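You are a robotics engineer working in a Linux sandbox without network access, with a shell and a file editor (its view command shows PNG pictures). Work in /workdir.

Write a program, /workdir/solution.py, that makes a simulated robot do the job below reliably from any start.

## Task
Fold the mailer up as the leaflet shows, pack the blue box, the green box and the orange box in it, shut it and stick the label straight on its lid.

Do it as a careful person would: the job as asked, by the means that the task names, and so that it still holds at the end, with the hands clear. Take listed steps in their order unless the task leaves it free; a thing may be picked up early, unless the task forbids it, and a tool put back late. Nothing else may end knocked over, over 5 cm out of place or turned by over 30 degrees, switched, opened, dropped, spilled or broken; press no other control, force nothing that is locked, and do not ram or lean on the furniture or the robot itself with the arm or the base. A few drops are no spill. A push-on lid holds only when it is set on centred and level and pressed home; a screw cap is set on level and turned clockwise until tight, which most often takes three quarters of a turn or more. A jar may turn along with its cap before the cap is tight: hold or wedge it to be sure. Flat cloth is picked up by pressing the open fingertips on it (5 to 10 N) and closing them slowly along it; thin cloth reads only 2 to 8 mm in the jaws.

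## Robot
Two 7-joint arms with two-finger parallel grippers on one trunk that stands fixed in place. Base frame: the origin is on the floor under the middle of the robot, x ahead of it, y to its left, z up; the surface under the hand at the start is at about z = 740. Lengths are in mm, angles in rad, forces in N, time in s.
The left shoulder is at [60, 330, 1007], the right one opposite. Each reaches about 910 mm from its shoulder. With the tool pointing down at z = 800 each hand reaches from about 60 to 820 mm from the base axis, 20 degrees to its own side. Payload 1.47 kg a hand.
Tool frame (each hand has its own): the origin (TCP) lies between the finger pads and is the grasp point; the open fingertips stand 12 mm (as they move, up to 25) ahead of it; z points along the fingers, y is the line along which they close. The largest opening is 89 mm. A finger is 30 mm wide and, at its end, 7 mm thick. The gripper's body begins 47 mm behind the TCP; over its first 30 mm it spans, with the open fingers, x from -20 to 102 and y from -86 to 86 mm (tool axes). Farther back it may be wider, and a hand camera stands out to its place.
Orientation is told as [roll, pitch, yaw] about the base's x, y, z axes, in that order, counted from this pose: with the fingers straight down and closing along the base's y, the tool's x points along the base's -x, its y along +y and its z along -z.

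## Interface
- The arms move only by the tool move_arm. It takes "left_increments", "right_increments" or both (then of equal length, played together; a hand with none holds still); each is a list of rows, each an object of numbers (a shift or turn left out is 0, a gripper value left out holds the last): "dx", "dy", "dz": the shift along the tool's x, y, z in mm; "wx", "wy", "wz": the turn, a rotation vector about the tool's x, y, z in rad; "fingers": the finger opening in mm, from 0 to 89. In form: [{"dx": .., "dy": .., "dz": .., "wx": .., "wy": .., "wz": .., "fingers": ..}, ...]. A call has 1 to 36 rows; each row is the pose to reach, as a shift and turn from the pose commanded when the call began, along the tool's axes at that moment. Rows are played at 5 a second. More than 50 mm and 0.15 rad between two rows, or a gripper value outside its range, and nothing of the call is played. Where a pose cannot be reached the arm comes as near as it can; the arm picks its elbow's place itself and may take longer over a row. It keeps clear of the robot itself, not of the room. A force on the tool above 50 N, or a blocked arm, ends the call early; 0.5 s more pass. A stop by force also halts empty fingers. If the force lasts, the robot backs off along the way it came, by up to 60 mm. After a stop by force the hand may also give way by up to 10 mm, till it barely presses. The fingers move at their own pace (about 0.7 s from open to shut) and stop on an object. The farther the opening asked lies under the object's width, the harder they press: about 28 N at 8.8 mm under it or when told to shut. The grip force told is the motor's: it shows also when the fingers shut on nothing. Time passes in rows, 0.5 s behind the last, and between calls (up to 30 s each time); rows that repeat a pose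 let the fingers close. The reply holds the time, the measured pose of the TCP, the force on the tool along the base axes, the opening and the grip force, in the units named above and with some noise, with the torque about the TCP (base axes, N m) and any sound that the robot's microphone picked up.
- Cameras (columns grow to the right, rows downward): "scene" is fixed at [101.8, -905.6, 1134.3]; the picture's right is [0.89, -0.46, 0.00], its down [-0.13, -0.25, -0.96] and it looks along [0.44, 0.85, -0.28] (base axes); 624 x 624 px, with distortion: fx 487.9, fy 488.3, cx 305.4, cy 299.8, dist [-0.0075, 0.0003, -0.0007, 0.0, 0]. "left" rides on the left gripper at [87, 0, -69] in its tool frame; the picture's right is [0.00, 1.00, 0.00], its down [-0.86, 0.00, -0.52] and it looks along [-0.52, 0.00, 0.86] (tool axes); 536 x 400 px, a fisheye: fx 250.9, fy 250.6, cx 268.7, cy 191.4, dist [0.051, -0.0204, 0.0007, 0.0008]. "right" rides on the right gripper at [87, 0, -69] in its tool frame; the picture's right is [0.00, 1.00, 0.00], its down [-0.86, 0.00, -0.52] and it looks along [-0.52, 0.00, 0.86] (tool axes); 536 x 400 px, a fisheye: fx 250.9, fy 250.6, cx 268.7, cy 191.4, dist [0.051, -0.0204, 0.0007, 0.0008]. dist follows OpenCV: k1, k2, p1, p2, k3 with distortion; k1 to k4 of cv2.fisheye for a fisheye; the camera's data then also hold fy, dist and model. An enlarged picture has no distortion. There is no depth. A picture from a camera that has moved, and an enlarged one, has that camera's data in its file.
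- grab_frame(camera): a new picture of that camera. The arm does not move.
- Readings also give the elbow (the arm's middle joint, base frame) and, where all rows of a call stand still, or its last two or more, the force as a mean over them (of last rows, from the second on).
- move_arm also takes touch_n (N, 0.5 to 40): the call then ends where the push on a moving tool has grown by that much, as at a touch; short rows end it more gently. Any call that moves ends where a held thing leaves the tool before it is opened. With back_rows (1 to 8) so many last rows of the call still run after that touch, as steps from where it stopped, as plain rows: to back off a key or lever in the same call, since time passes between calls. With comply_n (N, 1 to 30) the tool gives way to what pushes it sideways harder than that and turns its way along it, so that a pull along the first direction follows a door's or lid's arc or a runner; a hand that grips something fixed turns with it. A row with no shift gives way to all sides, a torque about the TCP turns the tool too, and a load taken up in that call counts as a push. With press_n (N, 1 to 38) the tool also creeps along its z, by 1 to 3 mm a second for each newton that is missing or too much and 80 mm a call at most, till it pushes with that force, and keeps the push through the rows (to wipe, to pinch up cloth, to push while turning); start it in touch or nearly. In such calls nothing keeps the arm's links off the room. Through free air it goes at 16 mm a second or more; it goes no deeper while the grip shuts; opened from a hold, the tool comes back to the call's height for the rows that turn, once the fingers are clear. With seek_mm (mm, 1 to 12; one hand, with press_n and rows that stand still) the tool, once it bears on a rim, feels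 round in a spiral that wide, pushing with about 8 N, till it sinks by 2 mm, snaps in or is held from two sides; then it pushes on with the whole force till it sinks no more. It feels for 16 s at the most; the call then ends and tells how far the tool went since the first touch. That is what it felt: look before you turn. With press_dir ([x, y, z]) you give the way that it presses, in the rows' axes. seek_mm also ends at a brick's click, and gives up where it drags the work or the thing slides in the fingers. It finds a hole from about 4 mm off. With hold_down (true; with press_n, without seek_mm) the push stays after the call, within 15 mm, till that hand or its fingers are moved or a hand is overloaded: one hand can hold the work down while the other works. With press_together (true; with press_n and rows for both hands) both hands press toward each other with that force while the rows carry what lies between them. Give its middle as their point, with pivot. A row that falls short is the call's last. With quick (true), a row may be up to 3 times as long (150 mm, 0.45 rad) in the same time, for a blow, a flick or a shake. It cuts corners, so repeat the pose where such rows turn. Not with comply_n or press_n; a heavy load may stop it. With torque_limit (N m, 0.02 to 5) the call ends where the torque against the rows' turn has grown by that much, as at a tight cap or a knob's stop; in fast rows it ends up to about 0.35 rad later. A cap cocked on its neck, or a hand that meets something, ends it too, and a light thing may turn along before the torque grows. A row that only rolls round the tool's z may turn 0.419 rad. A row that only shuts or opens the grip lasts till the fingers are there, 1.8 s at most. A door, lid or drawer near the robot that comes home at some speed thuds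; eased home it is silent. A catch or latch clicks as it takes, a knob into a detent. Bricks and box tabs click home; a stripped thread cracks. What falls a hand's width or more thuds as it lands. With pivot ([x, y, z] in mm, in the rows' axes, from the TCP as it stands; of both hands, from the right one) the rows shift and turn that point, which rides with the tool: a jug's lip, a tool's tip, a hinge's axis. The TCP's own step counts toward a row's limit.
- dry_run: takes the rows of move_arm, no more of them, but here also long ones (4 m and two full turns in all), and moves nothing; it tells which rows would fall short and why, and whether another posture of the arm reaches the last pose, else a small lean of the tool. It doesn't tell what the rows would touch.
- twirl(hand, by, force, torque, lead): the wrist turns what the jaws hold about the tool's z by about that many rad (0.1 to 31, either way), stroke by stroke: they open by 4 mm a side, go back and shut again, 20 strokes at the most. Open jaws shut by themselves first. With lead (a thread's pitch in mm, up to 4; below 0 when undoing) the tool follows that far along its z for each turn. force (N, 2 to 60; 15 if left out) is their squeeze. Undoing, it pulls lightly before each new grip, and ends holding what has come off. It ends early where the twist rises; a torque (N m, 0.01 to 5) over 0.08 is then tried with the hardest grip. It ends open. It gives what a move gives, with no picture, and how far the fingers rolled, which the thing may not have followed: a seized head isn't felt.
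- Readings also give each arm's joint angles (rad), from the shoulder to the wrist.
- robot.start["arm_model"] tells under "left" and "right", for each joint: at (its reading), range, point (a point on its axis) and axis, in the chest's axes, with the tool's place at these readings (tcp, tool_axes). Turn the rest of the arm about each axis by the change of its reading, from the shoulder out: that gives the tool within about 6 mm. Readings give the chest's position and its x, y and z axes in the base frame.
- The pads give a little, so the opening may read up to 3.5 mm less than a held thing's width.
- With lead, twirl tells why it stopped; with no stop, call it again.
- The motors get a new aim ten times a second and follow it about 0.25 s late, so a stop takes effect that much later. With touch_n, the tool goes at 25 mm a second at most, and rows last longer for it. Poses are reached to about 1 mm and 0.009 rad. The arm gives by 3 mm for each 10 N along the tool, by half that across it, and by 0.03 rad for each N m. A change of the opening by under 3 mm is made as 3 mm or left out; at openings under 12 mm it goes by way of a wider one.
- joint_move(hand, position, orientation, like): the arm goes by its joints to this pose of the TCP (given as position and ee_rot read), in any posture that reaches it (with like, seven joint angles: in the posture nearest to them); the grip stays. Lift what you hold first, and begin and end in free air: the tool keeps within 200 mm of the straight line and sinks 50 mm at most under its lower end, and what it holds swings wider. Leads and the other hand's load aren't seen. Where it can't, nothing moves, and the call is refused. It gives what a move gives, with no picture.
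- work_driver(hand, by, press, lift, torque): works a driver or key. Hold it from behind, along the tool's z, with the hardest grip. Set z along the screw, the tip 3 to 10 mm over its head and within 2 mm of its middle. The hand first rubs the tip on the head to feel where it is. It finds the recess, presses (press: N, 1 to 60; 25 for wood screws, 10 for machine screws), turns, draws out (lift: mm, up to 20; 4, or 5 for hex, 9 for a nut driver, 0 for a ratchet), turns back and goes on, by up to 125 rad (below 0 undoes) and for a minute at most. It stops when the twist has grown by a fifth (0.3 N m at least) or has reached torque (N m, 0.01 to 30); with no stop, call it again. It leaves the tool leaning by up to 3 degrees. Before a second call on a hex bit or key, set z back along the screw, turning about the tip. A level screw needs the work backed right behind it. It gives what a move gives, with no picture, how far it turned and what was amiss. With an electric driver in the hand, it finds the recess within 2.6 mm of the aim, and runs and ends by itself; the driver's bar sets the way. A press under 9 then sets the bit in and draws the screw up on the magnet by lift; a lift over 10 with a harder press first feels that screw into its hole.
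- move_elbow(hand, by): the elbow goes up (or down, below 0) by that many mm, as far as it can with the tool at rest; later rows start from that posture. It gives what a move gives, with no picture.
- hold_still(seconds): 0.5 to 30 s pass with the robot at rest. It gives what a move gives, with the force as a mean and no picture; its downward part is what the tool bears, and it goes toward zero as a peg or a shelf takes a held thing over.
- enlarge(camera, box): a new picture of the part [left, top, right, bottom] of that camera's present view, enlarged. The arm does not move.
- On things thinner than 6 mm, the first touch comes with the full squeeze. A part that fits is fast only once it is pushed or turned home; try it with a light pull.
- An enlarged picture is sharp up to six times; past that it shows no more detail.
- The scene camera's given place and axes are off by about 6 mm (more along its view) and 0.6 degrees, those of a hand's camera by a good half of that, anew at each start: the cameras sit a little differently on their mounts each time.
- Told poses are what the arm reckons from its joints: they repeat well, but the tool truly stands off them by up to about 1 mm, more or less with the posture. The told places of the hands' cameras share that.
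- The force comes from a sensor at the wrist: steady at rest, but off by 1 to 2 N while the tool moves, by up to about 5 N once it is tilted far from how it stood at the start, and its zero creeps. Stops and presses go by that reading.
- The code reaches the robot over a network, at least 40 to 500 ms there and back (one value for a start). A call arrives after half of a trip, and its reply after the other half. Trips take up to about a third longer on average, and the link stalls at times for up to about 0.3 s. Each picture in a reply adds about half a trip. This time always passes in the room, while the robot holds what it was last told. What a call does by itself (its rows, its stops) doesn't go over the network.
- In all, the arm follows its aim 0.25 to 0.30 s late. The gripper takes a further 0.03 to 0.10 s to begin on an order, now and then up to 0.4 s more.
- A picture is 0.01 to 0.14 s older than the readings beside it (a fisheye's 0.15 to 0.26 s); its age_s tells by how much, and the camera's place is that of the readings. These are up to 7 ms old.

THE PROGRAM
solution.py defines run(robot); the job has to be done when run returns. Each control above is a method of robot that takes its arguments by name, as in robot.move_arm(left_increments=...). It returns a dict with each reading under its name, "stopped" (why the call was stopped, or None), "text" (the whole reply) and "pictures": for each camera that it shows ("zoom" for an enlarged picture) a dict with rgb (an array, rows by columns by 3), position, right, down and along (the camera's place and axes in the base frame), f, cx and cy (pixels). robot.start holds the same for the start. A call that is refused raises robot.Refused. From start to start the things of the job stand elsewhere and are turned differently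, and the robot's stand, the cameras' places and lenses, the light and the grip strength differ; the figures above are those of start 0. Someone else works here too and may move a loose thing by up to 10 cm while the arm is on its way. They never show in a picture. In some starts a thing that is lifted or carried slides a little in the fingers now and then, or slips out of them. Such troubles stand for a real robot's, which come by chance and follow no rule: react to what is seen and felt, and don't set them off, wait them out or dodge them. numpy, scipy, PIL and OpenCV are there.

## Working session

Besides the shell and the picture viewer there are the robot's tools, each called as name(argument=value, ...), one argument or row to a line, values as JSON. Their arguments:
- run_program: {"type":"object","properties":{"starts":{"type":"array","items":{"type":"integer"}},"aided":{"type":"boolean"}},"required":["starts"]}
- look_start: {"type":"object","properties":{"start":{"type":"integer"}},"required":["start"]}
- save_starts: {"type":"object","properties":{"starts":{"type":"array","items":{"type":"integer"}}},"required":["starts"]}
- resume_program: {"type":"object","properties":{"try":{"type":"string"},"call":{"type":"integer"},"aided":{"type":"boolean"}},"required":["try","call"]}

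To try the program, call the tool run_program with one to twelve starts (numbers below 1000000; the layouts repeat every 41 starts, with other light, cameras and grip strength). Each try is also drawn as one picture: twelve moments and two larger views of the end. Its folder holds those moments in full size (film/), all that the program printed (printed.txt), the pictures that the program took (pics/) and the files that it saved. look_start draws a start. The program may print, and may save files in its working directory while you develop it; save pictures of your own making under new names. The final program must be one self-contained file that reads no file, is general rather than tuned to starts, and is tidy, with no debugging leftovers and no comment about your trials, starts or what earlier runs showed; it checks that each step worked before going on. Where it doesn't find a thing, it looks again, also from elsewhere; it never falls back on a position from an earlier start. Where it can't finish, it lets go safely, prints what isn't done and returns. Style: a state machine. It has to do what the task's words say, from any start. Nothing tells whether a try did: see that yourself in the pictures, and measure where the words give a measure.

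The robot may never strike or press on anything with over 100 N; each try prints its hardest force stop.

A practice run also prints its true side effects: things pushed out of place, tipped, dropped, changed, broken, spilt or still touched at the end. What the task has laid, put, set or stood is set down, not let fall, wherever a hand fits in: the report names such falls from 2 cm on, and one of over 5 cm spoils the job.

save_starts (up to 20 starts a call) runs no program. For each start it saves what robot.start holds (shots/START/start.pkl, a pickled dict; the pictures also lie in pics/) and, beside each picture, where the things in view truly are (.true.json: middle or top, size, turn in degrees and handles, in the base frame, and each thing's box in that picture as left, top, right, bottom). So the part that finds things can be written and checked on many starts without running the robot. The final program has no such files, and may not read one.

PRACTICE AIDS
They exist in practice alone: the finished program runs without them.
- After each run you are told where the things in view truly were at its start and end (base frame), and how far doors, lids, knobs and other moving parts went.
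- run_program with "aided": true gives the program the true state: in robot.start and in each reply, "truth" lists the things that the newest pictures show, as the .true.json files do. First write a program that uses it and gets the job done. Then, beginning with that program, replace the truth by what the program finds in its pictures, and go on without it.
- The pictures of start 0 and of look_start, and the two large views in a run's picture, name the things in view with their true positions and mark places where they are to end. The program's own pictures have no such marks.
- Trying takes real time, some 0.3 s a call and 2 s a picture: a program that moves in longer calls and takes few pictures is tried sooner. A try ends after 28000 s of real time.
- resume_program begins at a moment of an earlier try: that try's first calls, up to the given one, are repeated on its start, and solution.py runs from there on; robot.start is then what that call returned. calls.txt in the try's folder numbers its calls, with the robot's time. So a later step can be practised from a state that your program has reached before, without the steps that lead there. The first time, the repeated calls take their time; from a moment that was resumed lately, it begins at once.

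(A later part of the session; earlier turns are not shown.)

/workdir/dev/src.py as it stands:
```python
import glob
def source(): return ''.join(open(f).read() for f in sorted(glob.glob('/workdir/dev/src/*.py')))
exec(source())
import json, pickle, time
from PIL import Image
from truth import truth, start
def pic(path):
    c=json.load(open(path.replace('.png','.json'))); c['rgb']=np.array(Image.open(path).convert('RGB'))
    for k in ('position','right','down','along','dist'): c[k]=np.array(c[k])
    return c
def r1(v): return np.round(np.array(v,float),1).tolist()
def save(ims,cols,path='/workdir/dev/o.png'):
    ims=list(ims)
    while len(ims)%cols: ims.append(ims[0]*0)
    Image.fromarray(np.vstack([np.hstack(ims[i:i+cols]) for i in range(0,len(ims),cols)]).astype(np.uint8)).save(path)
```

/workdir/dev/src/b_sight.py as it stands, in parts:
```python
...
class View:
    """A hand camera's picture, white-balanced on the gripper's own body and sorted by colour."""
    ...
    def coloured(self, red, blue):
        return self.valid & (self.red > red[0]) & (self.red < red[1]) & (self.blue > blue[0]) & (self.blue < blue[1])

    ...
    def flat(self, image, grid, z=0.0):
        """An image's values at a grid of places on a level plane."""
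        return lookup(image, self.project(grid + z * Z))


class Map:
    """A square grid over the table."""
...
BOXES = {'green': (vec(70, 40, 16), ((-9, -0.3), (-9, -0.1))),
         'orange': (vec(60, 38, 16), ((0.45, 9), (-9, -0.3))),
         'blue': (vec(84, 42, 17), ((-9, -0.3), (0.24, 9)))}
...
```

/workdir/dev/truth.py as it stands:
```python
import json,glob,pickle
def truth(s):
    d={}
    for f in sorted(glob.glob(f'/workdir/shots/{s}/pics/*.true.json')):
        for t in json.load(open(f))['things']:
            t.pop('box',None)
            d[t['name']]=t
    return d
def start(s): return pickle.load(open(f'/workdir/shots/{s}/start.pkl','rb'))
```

```bash
cd /workdir/dev; for d in $(ls -d ../runs/* | sort -V | tail -8); do echo $d; cat $d/log.txt; done; cat > v3.py <<'EOF'
from src import *
ims=[]
for s in (0,4,5,6,7,8,9,20):
    st=start(s); v=View(st['pictures']['left'],'left',89,np.zeros(6)); T=truth(s)['orange box']; a=Map(T['centre'][0]-60,T['centre'][0]+60,T['centre'][1]-60,T['centre'][1]+60,0.7)
    rgb=np.stack([v.flat(st['pictures']['left']['rgb'][...,i],a.grid,12) for i in range(3)],-1); m=v.flat(v.coloured(*BOXES['orange'][1]),a.grid,12)
    r=v.flat(v.red,a.grid,12); ims+=[rgb,np.stack([m*255,np.clip(r*300,0,255),0*m],-1)]
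save(ims,8)
EOF
python3 v3.py
```

```text
../runs/057_start1
  NOTE #1 move_arm ["left joints allow a turn about the tool's z of: [0.349, -5.76]"]
  NOTE #3 move_arm ["left joints allow a turn about the tool's z of: [6.283, -1.92]"]
  NOTE #5 move_arm ["right joints allow a turn about the tool's z of: [5.76, -1.745]"]
  NOTE #6 move_arm ["right joints allow a turn about the tool's z of: [5.76, -1.745]"]
  NOTE #8 move_arm ["right joints allow a turn about the tool's z of: [4.538, -2.269]"]
  NOTE #9 move_arm ["right joints allow a turn about the tool's z of: [4.538, -2.269]"]
  NOTE #12 move_arm ["right joints allow a turn about the tool's z of: [0.873, -5.061]"]
  NOTE #13 move_arm ["right joints allow a turn about the tool's z of: [0.873, -5.061]"]
  NOTE #16 move_arm ["right joints allow a turn about the tool's z of: [1.92, -6.283]"]
  NOTE #18 move_arm ["left joints allow a turn about the tool's z of: [1.745, -5.76]"]
  NOTE #19 move_arm ["left joints allow a turn about the tool's z of: [1.745, -5.76]"]
  NOTE #21 move_arm ["left joints allow a turn about the tool's z of: [2.269, -4.363]"]
  NOTE #22 move_arm ["left joints allow a turn about the tool's z of: [2.269, -4.363]"]
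  NOTE #25 move_arm ["left joints allow a turn about the tool's z of: [5.585, -0.873]"]
  NOTE #26 move_arm ["left joints allow a turn about the tool's z of: [5.585, -0.873]"]
  NOTE #29 move_arm ["left joints allow a turn about the tool's z of: [6.283, -1.92]"]
[0.4, -0.6, 0.2] 2067 55.5 29 {'right': [4.7, 1.4, 2.2, -0.2, 0.1, 0.3], 'left': [0.7, 2.3, 3.6, 0.0, 0.0, 0.3]}
../runs/057_start5
  NOTE #1 move_arm ["left joints allow a turn about the tool's z of: [0.349, -5.76]"]
  NOTE #3 move_arm ["left joints allow a turn about the tool's z of: [6.283, -1.92]"]
  NOTE #5 move_arm ["right joints allow a turn about the tool's z of: [5.76, -1.745]"]
  NOTE #6 move_arm ["right joints allow a turn about the tool's z of: [5.76, -1.745]"]
  NOTE #9 move_arm ["right joints allow a turn about the tool's z of: [5.585, -1.571]"]
  NOTE #10 move_arm ["right joints allow a turn about the tool's z of: [5.585, -1.571]"]
  NOTE #13 move_arm ["right joints allow a turn about the tool's z of: [1.047, -6.109]"]
  NOTE #14 move_arm ["right joints allow a turn about the tool's z of: [1.047, -6.109]"]
  NOTE #17 move_arm ["right joints allow a turn about the tool's z of: [1.92, -6.283]"]
  NOTE #19 move_arm ["left joints allow a turn about the tool's z of: [1.745, -5.76]"]
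  NOTE #20 move_arm ["left joints allow a turn about the tool's z of: [1.745, -5.76]"]
  NOTE #22 move_arm ["left joints allow a turn about the tool's z of: [2.443, -4.189]"]
  NOTE #23 move_arm ["left joints allow a turn about the tool's z of: [2.443, -4.189]"]
  NOTE #26 move_arm ["left joints allow a turn about the tool's z of: [5.76, -0.524]"]
  NOTE #27 move_arm ["left joints allow a turn about the tool's z of: [5.76, -0.524]"]
  NOTE #30 move_arm ["left joints allow a turn about the tool's z of: [6.283, -1.92]"]
[0.0, 0.1, -0.0] 1992 67.5 30 {'right': [-1.2, 2.7, 5.2, -0.2, 0.4, 0.3], 'left': [4.7, 3.8, -0.1, -0.1, -0.3, -0.2]}
../runs/057_start7
  NOTE #1 move_arm ["left joints allow a turn about the tool's z of: [1.222, -6.109]"]
  NOTE #3 move_arm ["left joints allow a turn about the tool's z of: [6.283, -1.92]"]
  NOTE #5 move_arm ["right joints allow a turn about the tool's z of: [5.76, -1.745]"]
  NOTE #6 move_arm ["right joints allow a turn about the tool's z of: [5.76, -1.745]"]
  NOTE #8 move_arm ["right joints allow a turn about the tool's z of: [5.061, -1.571]"]
  NOTE #9 move_arm ["right joints allow a turn about the tool's z of: [5.061, -1.571]"]
  NOTE #12 move_arm ["right joints allow a turn about the tool's z of: [0.698, -5.236]"]
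  NOTE #13 move_arm ["right joints allow a turn about the tool's z of: [0.698, -5.236]"]
  NOTE #16 move_arm ["right joints allow a turn about the tool's z of: [1.92, -6.283]"]
  NOTE #18 move_arm ["left joints allow a turn about the tool's z of: [1.745, -5.76]"]
  NOTE #19 move_arm ["left joints allow a turn about the tool's z of: [1.745, -5.76]"]
  NOTE #21 move_arm ["left joints allow a turn about the tool's z of: [1.571, -4.887]"]
  NOTE #22 move_arm ["left joints allow a turn about the tool's z of: [1.571, -4.887]"]
  NOTE #25 move_arm ["left joints allow a turn about the tool's z of: [5.236, -0.698]"]
  NOTE #26 move_arm ["left joints allow a turn about the tool's z of: [5.236, -0.698]"]
  NOTE #29 move_arm ["left joints allow a turn about the tool's z of: [6.283, -1.92]"]
[-0.4, 0.1, 0.3] 2017 57.1 29 {'right': [0.1, -3.5, 0.8, -0.4, -0.1, 0.2], 'left': [3.6, 0.2, 6.5, -0.4, 0.2, 0.2]}
../runs/057_start13
  NOTE #1 move_arm ["left joints allow a turn about the tool's z of: [0.349, -5.585]"]
  NOTE #3 move_arm ["left joints allow a turn about the tool's z of: [6.283, -1.92]"]
  NOTE #4 move_arm ["right joints allow a turn about the tool's z of: [5.76, -1.222]"]
  NOTE #5 move_arm ["right joints allow a turn about the tool's z of: [5.76, -1.745]"]
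  NOTE #6 move_arm ["right joints allow a turn about the tool's z of: [5.76, -1.745]"]
  NOTE #8 move_arm ["right joints allow a turn about the tool's z of: [4.538, -2.618]"]
  NOTE #9 move_arm ["right joints allow a turn about the tool's z of: [4.538, -2.618]"]
  NOTE #12 move_arm ["right joints allow a turn about the tool's z of: [1.047, -6.109]"]
  NOTE #13 move_arm ["right joints allow a turn about the tool's z of: [1.047, -6.109]"]
  NOTE #16 move_arm ["right joints allow a turn about the tool's z of: [1.92, -6.283]"]
  NOTE #18 move_arm ["left joints allow a turn about the tool's z of: [1.745, -5.76]"]
  NOTE #19 move_arm ["left joints allow a turn about the tool's z of: [1.745, -5.76]"]
  NOTE #21 move_arm ["left joints allow a turn about the tool's z of: [2.443, -4.189]"]
  NOTE #22 move_arm ["left joints allow a turn about the tool's z of: [2.443, -4.189]"]
  NOTE #25 move_arm ["left joints allow a turn about the tool's z of: [5.585, -0.698]"]
  NOTE #26 move_arm ["left joints allow a turn about the tool's z of: [5.585, -0.698]"]
  NOTE #29 move_arm ["left joints allow a turn about the tool's z of: [6.283, -1.92]"]
[0.8, 1.1, -0.5] 2066 53.9 29 {'right': [2.7, 0.5, 5.4, 0.3, 0.2, -0.0], 'left': [1.3, -0.2, -1.8, 0.0, -0.2, -0.1]}
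../runs/057_start17
  NOTE #1 move_arm ["left joints allow a turn about the tool's z of: [0.349, -5.76]"]
  NOTE #3 move_arm ["left joints allow a turn about the tool's z of: [6.283, -1.92]"]
  NOTE #4 move_arm ["right joints allow a turn about the tool's z of: [5.934, -1.396]"]
  NOTE #6 move_arm ["right joints allow a turn about the tool's z of: [5.76, -1.745]"]
  NOTE #7 move_arm ["right joints allow a turn about the tool's z of: [5.76, -1.745]"]
  NOTE #9 move_arm ["right joints allow a turn about the tool's z of: [4.538, -2.269]"]
  NOTE #10 move_arm ["right joints allow a turn about the tool's z of: [4.538, -2.269]"]
  NOTE #13 move_arm ["right joints allow a turn about the tool's z of: [0.873, -5.061]"]
  NOTE #14 move_arm ["right joints allow a turn about the tool's z of: [0.873, -5.061]"]
  NOTE #17 move_arm ["right joints allow a turn about the tool's z of: [1.92, -6.283]"]
  NOTE #19 move_arm ["left joints allow a turn about the tool's z of: [1.745, -5.76]"]
  NOTE #20 move_arm ["left joints allow a turn about the tool's z of: [1.745, -5.76]"]
  NOTE #22 move_arm ["left joints allow a turn about the tool's z of: [2.269, -4.363]"]
  NOTE #23 move_arm ["left joints allow a turn about the tool's z of: [2.269, -4.363]"]
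  NOTE #26 move_arm ["left joints allow a turn about the tool's z of: [5.585, -0.873]"]
  NOTE #27 move_arm ["left joints allow a turn about the tool's z of: [5.585, -0.873]"]
  NOTE #30 move_arm ["left joints allow a turn about the tool's z of: [6.283, -1.92]"]
[-0.0, 0.1, 0.3] 1738 58.2 30 {'right': [5.2, -0.4, 2.3, 0.3, 0.1, 0.4], 'left': [0.1, -1.2, -4.4, 0.3, -0.3, -0.3]}
../runs/057_start20
  NOTE #2 move_arm ["left joints allow a turn about the tool's z of: [6.283, -1.92]"]
  NOTE #3 move_arm ["right joints allow a turn about the tool's z of: [5.585, -0.349]"]
  NOTE #5 move_arm ["right joints allow a turn about the tool's z of: [5.76, -1.745]"]
  NOTE #6 move_arm ["right joints allow a turn about the tool's z of: [5.76, -1.745]"]
  NOTE #8 move_arm ["right joints allow a turn about the tool's z of: [4.363, -2.269]"]
  NOTE #9 move_arm ["right joints allow a turn about the tool's z of: [4.363, -2.269]"]
  NOTE #12 move_arm ["right joints allow a turn about the tool's z of: [0.873, -5.411]"]
  NOTE #13 move_arm ["right joints allow a turn about the tool's z of: [0.873, -5.411]"]
  NOTE #16 move_arm ["right joints allow a turn about the tool's z of: [1.92, -6.283]"]
  NOTE #18 move_arm ["left joints allow a turn about the tool's z of: [1.745, -5.76]"]
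  NOTE #19 move_arm ["left joints allow a turn about the tool's z of: [1.745, -5.76]"]
  NOTE #21 move_arm ["left joints allow a turn about the tool's z of: [2.269, -4.363]"]
  NOTE #22 move_arm ["left joints allow a turn about the tool's z of: [2.269, -4.363]"]
  NOTE #25 move_arm ["left joints allow a turn about the tool's z of: [5.236, -0.873]"]
  NOTE #26 move_arm ["left joints allow a turn about the tool's z of: [5.061, -0.873]"]
  NOTE #29 move_arm ["left joints allow a turn about the tool's z of: [6.283, -1.92]"]
[-0.2, -1.3, -0.3] 2015 56.4 29 {'right': [1.4, -1.4, -2.2, 0.1, -0.1, -0.0], 'left': [-2.4, 3.7, -5.6, 0.1, 0.0, -0.0]}
../runs/057_start24
  NOTE #2 move_arm ["left joints allow a turn about the tool's z of: [6.283, -1.92]"]
  NOTE #3 move_arm ["right joints allow a turn about the tool's z of: [5.76, -1.396]"]
  NOTE #5 move_arm ["right joints allow a turn about the tool's z of: [5.76, -1.745]"]
  NOTE #6 move_arm ["right joints allow a turn about the tool's z of: [5.76, -1.745]"]
  NOTE #8 move_arm ["right joints allow a turn about the tool's z of: [4.363, -2.269]"]
  NOTE #9 move_arm ["right joints allow a turn about the tool's z of: [4.363, -2.269]"]
  NOTE #12 move_arm ["right joints allow a turn about the tool's z of: [0.873, -5.236]"]
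  NOTE #13 move_arm ["right joints allow a turn about the tool's z of: [0.873, -5.236]"]
  NOTE #16 move_arm ["right joints allow a turn about the tool's z of: [1.92, -6.283]"]
  NOTE #18 move_arm ["left joints allow a turn about the tool's z of: [1.745, -5.76]"]
  NOTE #19 move_arm ["left joints allow a turn about the tool's z of: [1.745, -5.76]"]
  NOTE #21 move_arm ["left joints allow a turn about the tool's z of: [2.269, -4.363]"]
  NOTE #22 move_arm ["left joints allow a turn about the tool's z of: [2.269, -4.363]"]
  NOTE #25 move_arm ["left joints allow a turn about the tool's z of: [5.411, -0.873]"]
  NOTE #26 move_arm ["left joints allow a turn about the tool's z of: [5.411, -0.873]"]
  NOTE #29 move_arm ["left joints allow a turn about the tool's z of: [6.283, -1.92]"]
[-0.0, 0.0, -0.3] 2029 59.6 29 {'right': [-2.4, 1.1, -3.2, -0.1, 0.3, 0.3], 'left': [-0.8, 2.1, -2.3, -0.0, -0.4, 0.2]}
../runs/057_start31
  NOTE #1 move_arm ["left joints allow a turn about the tool's z of: [0.349, -5.76]"]
  NOTE #3 move_arm ["left joints allow a turn about the tool's z of: [6.283, -1.92]"]
  NOTE #4 move_arm ["right joints allow a turn about the tool's z of: [5.76, -1.222]"]
  NOTE #6 move_arm ["right joints allow a turn about the tool's z of: [5.76, -1.745]"]
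  NOTE #7 move_arm ["right joints allow a turn about the tool's z of: [5.76, -1.745]"]
  NOTE #9 move_arm ["right joints allow a turn about the tool's z of: [4.538, -2.269]"]
  NOTE #10 move_arm ["right joints allow a turn about the tool's z of: [4.538, -2.269]"]
  NOTE #13 move_arm ["right joints allow a turn about the tool's z of: [1.047, -5.061]"]
  NOTE #14 move_arm ["right joints allow a turn about the tool's z of: [1.047, -5.061]"]
  NOTE #16 move_arm ["right joints allow a turn about the tool's z of: [1.92, -6.283]"]
  NOTE #18 move_arm ["left joints allow a turn about the tool's z of: [1.745, -5.76]"]
  NOTE #19 move_arm ["left joints allow a turn about the tool's z of: [1.745, -5.76]"]
  NOTE #21 move_arm ["left joints allow a turn about the tool's z of: [2.094, -4.363]"]
  NOTE #22 move_arm ["left joints allow a turn about the tool's z of: [2.094, -4.363]"]
  NOTE #25 move_arm ["left joints allow a turn about the tool's z of: [5.585, -0.873]"]
  NOTE #26 move_arm ["left joints allow a turn about the tool's z of: [5.585, -0.873]"]
  NOTE #29 move_arm ["left joints allow a turn about the tool's z of: [6.283, -1.92]"]
[0.4, -0.2, 0.3] 2104 60.4 29 {'right': [1.2, -0.8, 0.3, -0.7, 0.1, 0.3], 'left': [-1.4, 2.3, -8.1, -0.0, 0.3, 0.2]}
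```

View /workdir/dev/o.png

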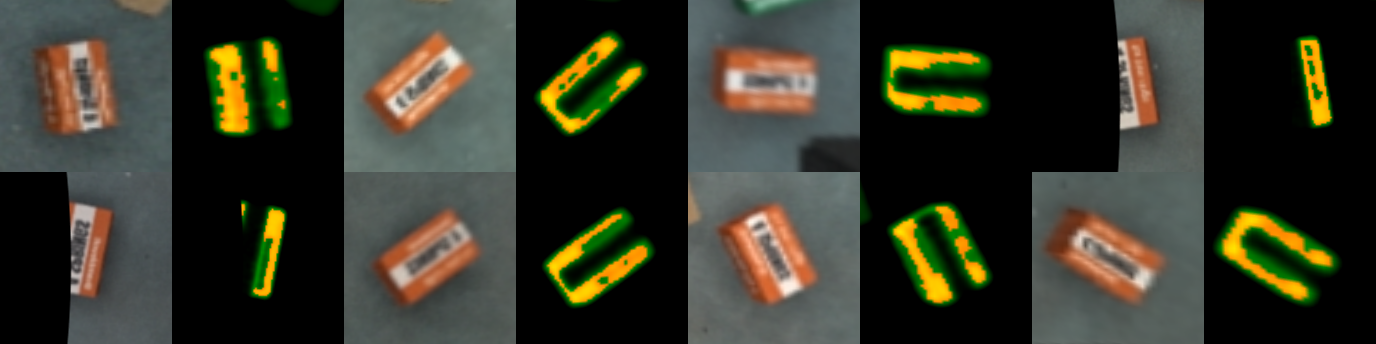

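```bash
cd /workdir; ls dev dev/src; wc dev/src/*
```

```text
dev:
cam.py
dbg.py
e1.py
e10.py
e11.py
e12.py
e13.py
e14.py
e15.py
e16.py
e17.py
e18.py
e19.py
e2.py
e20.py
e21.py
e3.py
e4.py
e5.py
e6.py
e7.py
e8.py
e9.py
geo.py
geo0.py
keep.py
kin.py
kin2.py
last.sh
lib0.py
lib1.py
m.png
m_r0.png
m_r1.png
m_s0.png
m_s1.png
mont.py
o.png
s1.py
s2.py
s3.py
s4.py
s5.py
s6.py
s7.py
src
src.py
t1.py
t10.py
t2.py
t3.py
t4.py
t5.py
t6.py
t7.py
t8.py
t9.py
truth.py
v1.py
v2.py
v3.py

dev/src:
a_core.py
b_sight.py
  407  2139 16318 dev/src/a_core.py
  336  2150 16964 dev/src/b_sight.py
  743  4289 33282 total
```

```bash
cd /workdir; cat dev/src/a_core.py
```

```text
"""Fold a one-piece mailer, pack three boxes in it, shut it and label it.

Lengths are in mm and angles in degrees (joint angles in rad). The table frame is the base
frame lowered onto the table top. The mailer frame has its origin under the middle of the
mailer's base, x to the right and y toward the lid; `side` is +1 for right and -1 for left.
"""
import itertools
from typing import NamedTuple

import cv2
import numpy as np
from scipy.optimize import least_squares
from scipy.spatial.transform import Rotation

TABLE_Z = 740.0
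TRAVEL_Z = 320.0
HAND = {1: 'right', -1: 'left'}
SIDE = {'right': 1, 'left': -1}
OTHER = {'right': 'left', 'left': 'right'}


class Trouble(Exception):
    """A step did not work out."""


# ---------------------------------------------------------------- geometry

def vec(*v):
    return np.array(v, float)


def sin(a):
    return np.sin(np.radians(a))


def cos(a):
    return np.cos(np.radians(a))


def wrap(a):
    return (a + 180) % 360 - 180


def turn(axis, angle):
    return Rotation.from_rotvec(np.radians(angle) * np.asarray(axis, float)).as_matrix()


X, Y, Z = np.eye(3)
DOWN = np.diag([-1.0, 1, -1])


class Pose(NamedTuple):
    """Place and axes of a tool, and its finger opening."""
    p: np.ndarray
    R: np.ndarray
    gap: float

    def shift(self, *d):
        return self._replace(p=self.p + d)

    def up(self, d):
        return self.shift(0, 0, d)

    def above(self, z=TRAVEL_Z):
        return self.up(max(0, z - self.p[2]))

    def back(self, d):
        return self.shift(*-d * self.R[:, 2])

    def jaws(self, gap):
        return self._replace(gap=gap)

    def about(self, centre, R):
        return Pose(centre + R @ (self.p - centre), R @ self.R, self.gap)

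    def on(self, side):
        """The pose itself for the right side, its mirror image for the left."""
        flip = np.diag([side, 1.0, 1])
        return Pose(flip @ self.p, flip @ self.R @ np.diag([1.0, side, 1]), self.gap)


class Frame(NamedTuple):
    """A frame that lies on the table."""
    x: float
    y: float
    yaw: float

    @property
    def R(self):
        return turn(Z, self.yaw)

    @property
    def origin(self):
        return vec(self.x, self.y, 0)

    def points(self, points):
        return np.asarray(points, float) @ self.R.T + self.origin

    def local(self, points):
        return (points - self.origin) @ self.R

    def out(self, pose):
        return Pose(self.points(pose.p), self.R @ pose.R, pose.gap)

    def into(self, pose):
        return Pose(self.local(pose.p), self.R.T @ pose.R, pose.gap)

    def toward(self, other, share):
        return Frame(*(np.array(self) + share * (np.array(other) - self)))

    def off(self, other):
        """Distance and turn between two frames."""
        return np.hypot(self.x - other.x, self.y - other.y), abs(wrap(self.yaw - other.yaw))


TABLE = Frame(0, 0, 0)


def between(a, b, step, angle):
    """How many rows of at most that step and angle (rad) lead from pose a to pose b."""
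    swing = Rotation.from_matrix(b.R @ a.R.T).magnitude()
    return max(1, int(np.ceil(max(np.linalg.norm(b.p - a.p) / step, swing / angle) - 1e-6)))


def blend(a, b, count):
    swing = Rotation.from_matrix(b.R @ a.R.T).as_rotvec()
    shares = np.arange(1, count + 1) / count
    return [Pose(a.p + (b.p - a.p) * k, Rotation.from_rotvec(swing * k).as_matrix() @ a.R, b.gap) for k in shares]


# ---------------------------------------------------------------- the gripper

def reach(gap):
    """How far the fingertips stand ahead of the TCP."""
    return np.sqrt(55 ** 2 - (gap / 2 - 9.03) ** 2) - 30


def aim(camera, lean_x=0.0, lean_y=0.0):
    """Tool axes: fingers down, camera toward -x turned by `camera`, the hand's top leaning toward +x and +y."""
    return turn(X, -lean_y) @ turn(Y, lean_x) @ turn(Z, camera) @ DOWN


def leaning(bearing, lean, camera):
    """Tool axes with the hand's top leaning toward a bearing."""
    return turn((-sin(bearing), cos(bearing), 0), lean) @ turn(Z, camera) @ DOWN


def tips(point, R, gap=0.0, pad=None):
    """Pose with the middle between the fingertips at a point, or the tip of the pad that lies toward `pad`."""
    across = 0 if pad is None else np.sign(R[:, 1] @ pad) * gap / 2
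    return Pose(point - R @ vec(0, across, reach(gap)), R, gap)


FINGERS = np.array([(sx * x, sy * y, -z) for sx in (1, -1) for sy in (1, -1) for x, y, z in
                    [(12, 6, 0)] + [(16, 6, z) for z in range(4, 46)] + [(8.5, 11.5, z) for z in range(5, 46)]])


def poke(point, normal, R):
    """Pose in which the shut fingers' ends touch the plane through a point; the normal looks at the hand."""
    ends = FINGERS[FINGERS[:, 2] >= -5] @ R.T
    return tips(point - normal * (ends @ normal).min(), R)


def stroke(edge, along, normal, depth, R):
    """Pose in which the shut fingers touch a flap's face, `depth` in from its free edge."""
    body = FINGERS @ R.T
    return tips(edge - along * depth + normal * (1.5 - (body[body @ along <= depth] @ normal).min()), R)


# ---------------------------------------------------------------- the arms

SHOULDER = vec(60, -330, 1007 - TABLE_Z)
JOINTS = np.array([(0, 0, 0), (0, 0, 0), (0, 0, 293), (52.5, 0, 293), (-25, 0, 635.5), (-25, 0, 635.5), (-101, 0, 732.5)])
TCP, TOOL_AXES = vec(-101, 0, 882.4), np.diag([-1.0, -1, 1])
LOWEST, HIGHEST = vec(-3.05, -2.02, -3.05, -0.05, -3.05, -1.65, -3.05), vec(3.05, 2.05, 3.05, 3.15, 3.05, 3.1, 3.05)
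MIRROR = np.diag([1.0, -1, 1])
RADII = vec(*[60] * 3, *[55] * 9, *[48] * 3, 45, 45, 30)
SEEDS = np.array([(*upper, 2, *wrist, roll)
                  for upper in ((-1.1, 1, 1.3), (-0.4, 0.6, 1), (0.5, 0.3, 0), (1.3, 0.6, -0.8))
                  for wrist in ((0, 0.8), (1.6, 0.9), (-1.6, 0.9), (1.6, -0.9), (-1.6, -0.9), (0, -0.6))
                  for roll in (-2, 0, 2)])


def chain(Q):
    """Tool place and axes, joint axes and joint points of the right arm, for each row of joint angles."""
    R, t = np.tile(np.eye(3), (len(Q), 1, 1)), SHOULDER
    axes, points = np.empty((2, len(Q), 7, 3))
    for i, joint in enumerate(JOINTS):
        k, u, v = (1, 2, 0) if i % 2 else (2, 0, 1)
        axes[:, i], points[:, i] = R[:, :, k], R @ joint + t
        c, s = np.cos(Q[:, i, None]), np.sin(Q[:, i, None])
        R[:, :, u], R[:, :, v] = R[:, :, u] * c + R[:, :, v] * s, R[:, :, v] * c - R[:, :, u] * s
        t = points[:, i] - R @ joint
    return R @ TCP + t, R @ TOOL_AXES, axes, points


def solve(Q, pose, rounds):
    """Bring each posture to the pose by the least joint motion; also tells by how much each falls short."""
    for i in range(rounds + 1):
        p, R, axes, points = chain(Q)
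        error = np.c_[(pose.p - p) / 300, Rotation.from_matrix(pose.R @ R.transpose(0, 2, 1)).as_rotvec()]
        if i == rounds:
            return Q, 300 * np.linalg.norm(error, axis=1)
        J = np.concatenate([np.cross(axes, p[:, None] - points) / 300, axes], 2)
        step = (J @ np.linalg.solve(J.transpose(0, 2, 1) @ J + 1e-3 * np.eye(6), error[..., None]))[..., 0]
        Q = np.clip(Q + step * np.minimum(1, 0.4 / (abs(step).max(1, keepdims=True) + 1e-9)), LOWEST, HIGHEST)


def balls(Q):
    """Centres of the balls (RADII) that stand for an arm, from its foot to its camera."""
    p, R, axes, points = chain(Q)
    shoulder, elbow, wrist = points[:, 0], points[:, 3], points[:, 4]
    bend, flange = wrist - 200 * axes[:, 4], points[:, 6] - 97 * axes[:, 6]
    links = ((shoulder - 267 * Z, shoulder, (0.3, 0.65, 1)), (shoulder, elbow, (0.3, 0.55, 0.8, 1)),
             (elbow, bend, (0.5, 1)), (bend, wrist, (0.33, 0.66, 1)), (flange, p, (0, 0.2, 0.4, 0.6)))
    centres = [a + (b - a) * k for a, b, shares in links for k in shares]
    return np.stack(centres + [p - 75 * R[:, :, 2], p + R @ vec(92, 0, -80)], 1)


def strain(Q, short, other):
    """How badly each posture suits: out of reach, near joint limits, itself, the other arm or the table."""
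    def room(a, ra, b, rb):
        return (np.linalg.norm(a[:, :, None] - b[:, None], axis=-1) - ra[:, None] - rb).min((1, 2))

    def over(value, limit):
        return np.maximum(0, value - limit)

    arm = balls(Q)
    own = room(arm[:, 10:], RADII[10:], arm[:, :6], RADII[:6])
    mate = room(arm[:, 3:14], RADII[3:14], other[None], RADII)
    height = (arm[:, 4:12, 2] - RADII[4:12]).min(1)
    return (np.minimum(short, 60) + 12 * over(0.35, np.minimum(Q - LOWEST, HIGHEST - Q)).sum(1)
            + over(40, own) / 5 + over(50, mate) / 8 + over(150, height) / 30
            + over(abs(Q[:, 2]), 1) / 2 + over(abs(Q[:, 4]), 1.2) / 2 + over(-0.4, Q[:, 1]) * 2)


def postures(hand, path, other, now=None):
    """Postures at the path's first pose and the strain of following it from each.

    `other` holds the other arm's joint angles. With `now`, the first posture is the one that rows lead to.
    """
    if hand == 'left':
        path = [Pose(MIRROR @ q.p, MIRROR @ q.R @ MIRROR, q.gap) for q in path]
    other = balls(np.array([other]))[0] @ MIRROR

    def follow(Q, poses):
        worst = np.zeros(len(Q))
        for a, b in zip([poses[0], *poses], poses):
            for pose in blend(a, b, between(a, b, 50, 0.2)):
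                Q, short = solve(Q, pose, 4)
                worst = np.maximum(worst, strain(Q, short, other))
        return Q, worst

    first, lead = solve(SEEDS, path[0], 30)[0], np.zeros(1)
    if now is not None:
        p, R, _, _ = chain(np.array([now]))
        led, lead = follow(np.array([now]), [Pose(p[0], R[0], 0), path[0]])
        first = np.vstack([led, first])
    cost = follow(first, path)[1]
    cost[0] = max(cost[0], lead[0])
    return first, cost


class Hands:
    """Moves the two hands through poses that are given in `frame`."""

    def __init__(self, robot):
        self.robot, self.frame = robot, TABLE
        self.reply = robot.start if 'left_position' in robot.start else robot.hold_still(seconds=0.5)
        self.aim = {hand: self.read(hand) for hand in OTHER}
        self.trust = dict.fromkeys(OTHER, 2)
        self.clicks = 0

    def read(self, hand):
        """The measured pose in the table frame."""
        R = Rotation.from_euler('xyz', self.reply[hand + '_ee_rot']).as_matrix() @ DOWN
        return Pose(self.reply[hand + '_position'] - TABLE_Z * Z, R, self.gap(hand))

    def gap(self, hand):
        return self.reply[hand + '_finger_gap']

    def joints(self, hand):
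        return self.reply[hand + '_joint angles']

    def force(self, hand):
        return self.frame.R.T @ self.reply[hand + '_contact_force']

    def at(self, hand):
        """The commanded pose."""
        return self.frame.into(self.aim[hand])

    def place(self, hand):
        """The measured pose."""
        return self.frame.into(self.read(hand))

    def adopt(self, hand):
        self.aim[hand], self.trust[hand] = self.read(hand).jaws(self.aim[hand].gap), 0

    def track(self, hand):
        """Rows count from the commanded pose, which is never told: correct its estimate whenever the hand is free."""
        aim, now = self.aim[hand], self.read(hand)
        if np.linalg.norm(self.force(hand)) < 3:
            shift, swing = now.p - aim.p, Rotation.from_matrix(now.R @ aim.R.T).as_rotvec()
            lost = np.linalg.norm(shift) > 4 or np.linalg.norm(swing) > 0.05
            if lost or now.p[2] > 100:
                self.trust[hand] = 1 if lost else min(self.trust[hand] + 1, 8)
                k = 1 / self.trust[hand]
                self.aim[hand] = Pose(aim.p + k * shift, Rotation.from_rotvec(k * swing).as_matrix() @ aim.R, aim.gap)

    def send(self, rows, **options):
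        """One call of move_arm; tells how many rows were played, or 0 when a touch ended it."""
        for hand, poses in rows.items():
            p, R, _ = self.aim[hand]
            options[hand + '_increments'] = [
                dict(zip(('dx', 'dy', 'dz', 'wx', 'wy', 'wz', 'fingers'), map(float, (
                    *R.T @ (q.p - p), *Rotation.from_matrix(R.T @ q.R).as_rotvec(), np.clip(q.gap, 0, 89)))))
                for q in poses]
        self.reply = self.robot.move_arm(**options)
        text, stop = self.reply['text'], self.reply['stopped'] or ''
        self.clicks += 'click' in text
        for hand, poses in rows.items():
            self.aim[hand] = poses[-1]
            if stop or 'out of reach' in text:
                self.adopt(hand)
            else:
                self.track(hand)
        if 'left the tool' in stop:
            return int(stop.split('row ')[1].split()[0])
        if 'as was asked' in stop:
            return 0
        if stop:
            raise Trouble('the arm was stopped: ' + stop)
        for hand, poses in rows.items():
            if np.linalg.norm(self.aim[hand].p - poses[-1].p) > 12 and 'out of reach' in text:
                raise Trouble(f'the {hand} hand cannot reach')
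        return len(poses)

    def play(self, paths, step=40, angle=0.13, **options):
        """Lead hands through their poses together; tells whether a touch ended it."""
        rows, last = {hand: [] for hand in paths}, dict(self.aim)
        for i in range(max(map(len, paths.values()))):
            goal = {hand: self.frame.out(path[min(i, len(path) - 1)]) for hand, path in paths.items()}
            count = max(between(last[hand], goal[hand], step, angle) for hand in paths)
            for hand in paths:
                rows[hand] += blend(last[hand], goal[hand], count)
            last = goal
        while all(rows.values()):
            played = self.send({hand: poses[:36] for hand, poses in rows.items()}, **options)
            if not played:
                return True
            rows = {hand: poses[played:] for hand, poses in rows.items()}
            for hand, poses in rows.items():
                if poses and between(self.aim[hand], poses[0], 49, 0.145) > 1:
                    poses[:1] = blend(self.aim[hand], poses[0], between(self.aim[hand], poses[0], step, angle))
        return False

    def go(self, hand, *poses, **options):
        return self.play({hand: poses}, **options)

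    def grip(self, hand, gap):
        self.go(hand, *[self.at(hand).jaws(gap)] * 3)
        return self.gap(hand)

    def wait(self, seconds):
        self.reply = self.robot.hold_still(seconds=seconds)

    def effort(self, hand, path, other=None):
        """The least strain with which a hand can follow a path, and the posture for it."""
        other = self.joints(OTHER[hand]) if other is None else other
        Q, cost = postures(hand, [self.frame.out(q) for q in path], other)
        return cost.min(), Q[cost.argmin()]

    def fly(self, hand, pose, *later):
        """Go over the top to a pose, in a posture that suits the poses to come."""
        if self.aim[hand].p[2] < TRAVEL_Z - 5:
            self.go(hand, self.at(hand).above())
        path = [self.frame.out(q) for q in (pose.above(), pose, *later)]
        Q, cost = postures(hand, path, self.joints(OTHER[hand]), self.joints(hand))
        if cost[0] > cost.min() + 0.7:
            for like in Q[np.argsort(cost)[:6]]:
                try:
                    self.reply = self.robot.joint_move(
                        hand=hand, position=(path[0].p + TABLE_Z * Z).tolist(), like=like.tolist(),
                        orientation=Rotation.from_matrix(path[0].R @ DOWN).as_euler('xyz').tolist())
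                except self.robot.Refused:
                    continue
                self.adopt(hand)
                break
        self.go(hand, pose.above(), pose, step=48)

    def feel(self, hand, pose, depth=4):
        """Come down on a surface; tells by how much it lies above the pose."""
        self.go(hand, pose.up(30), pose.up(5))
        self.go(hand, pose.up(-depth), step=1.5, touch_n=1.5)
        return self.place(hand).p[2] - pose.p[2]

    def press(self, hand, pose, force):
        """From a pose that about touches, bear down with about that force."""
        self.go(hand, pose.up(6), pose.up(6))
        idle, depth = self.force(hand)[2], force / 4
        for _ in range(4):
            self.go(hand, pose.up(-depth), step=4)
            missing = force - (self.force(hand)[2] - idle)
            if missing < 0.15 * force:
                return
            depth += min(missing / 2.2, 7)
        raise Trouble('nothing bears the hand')
```

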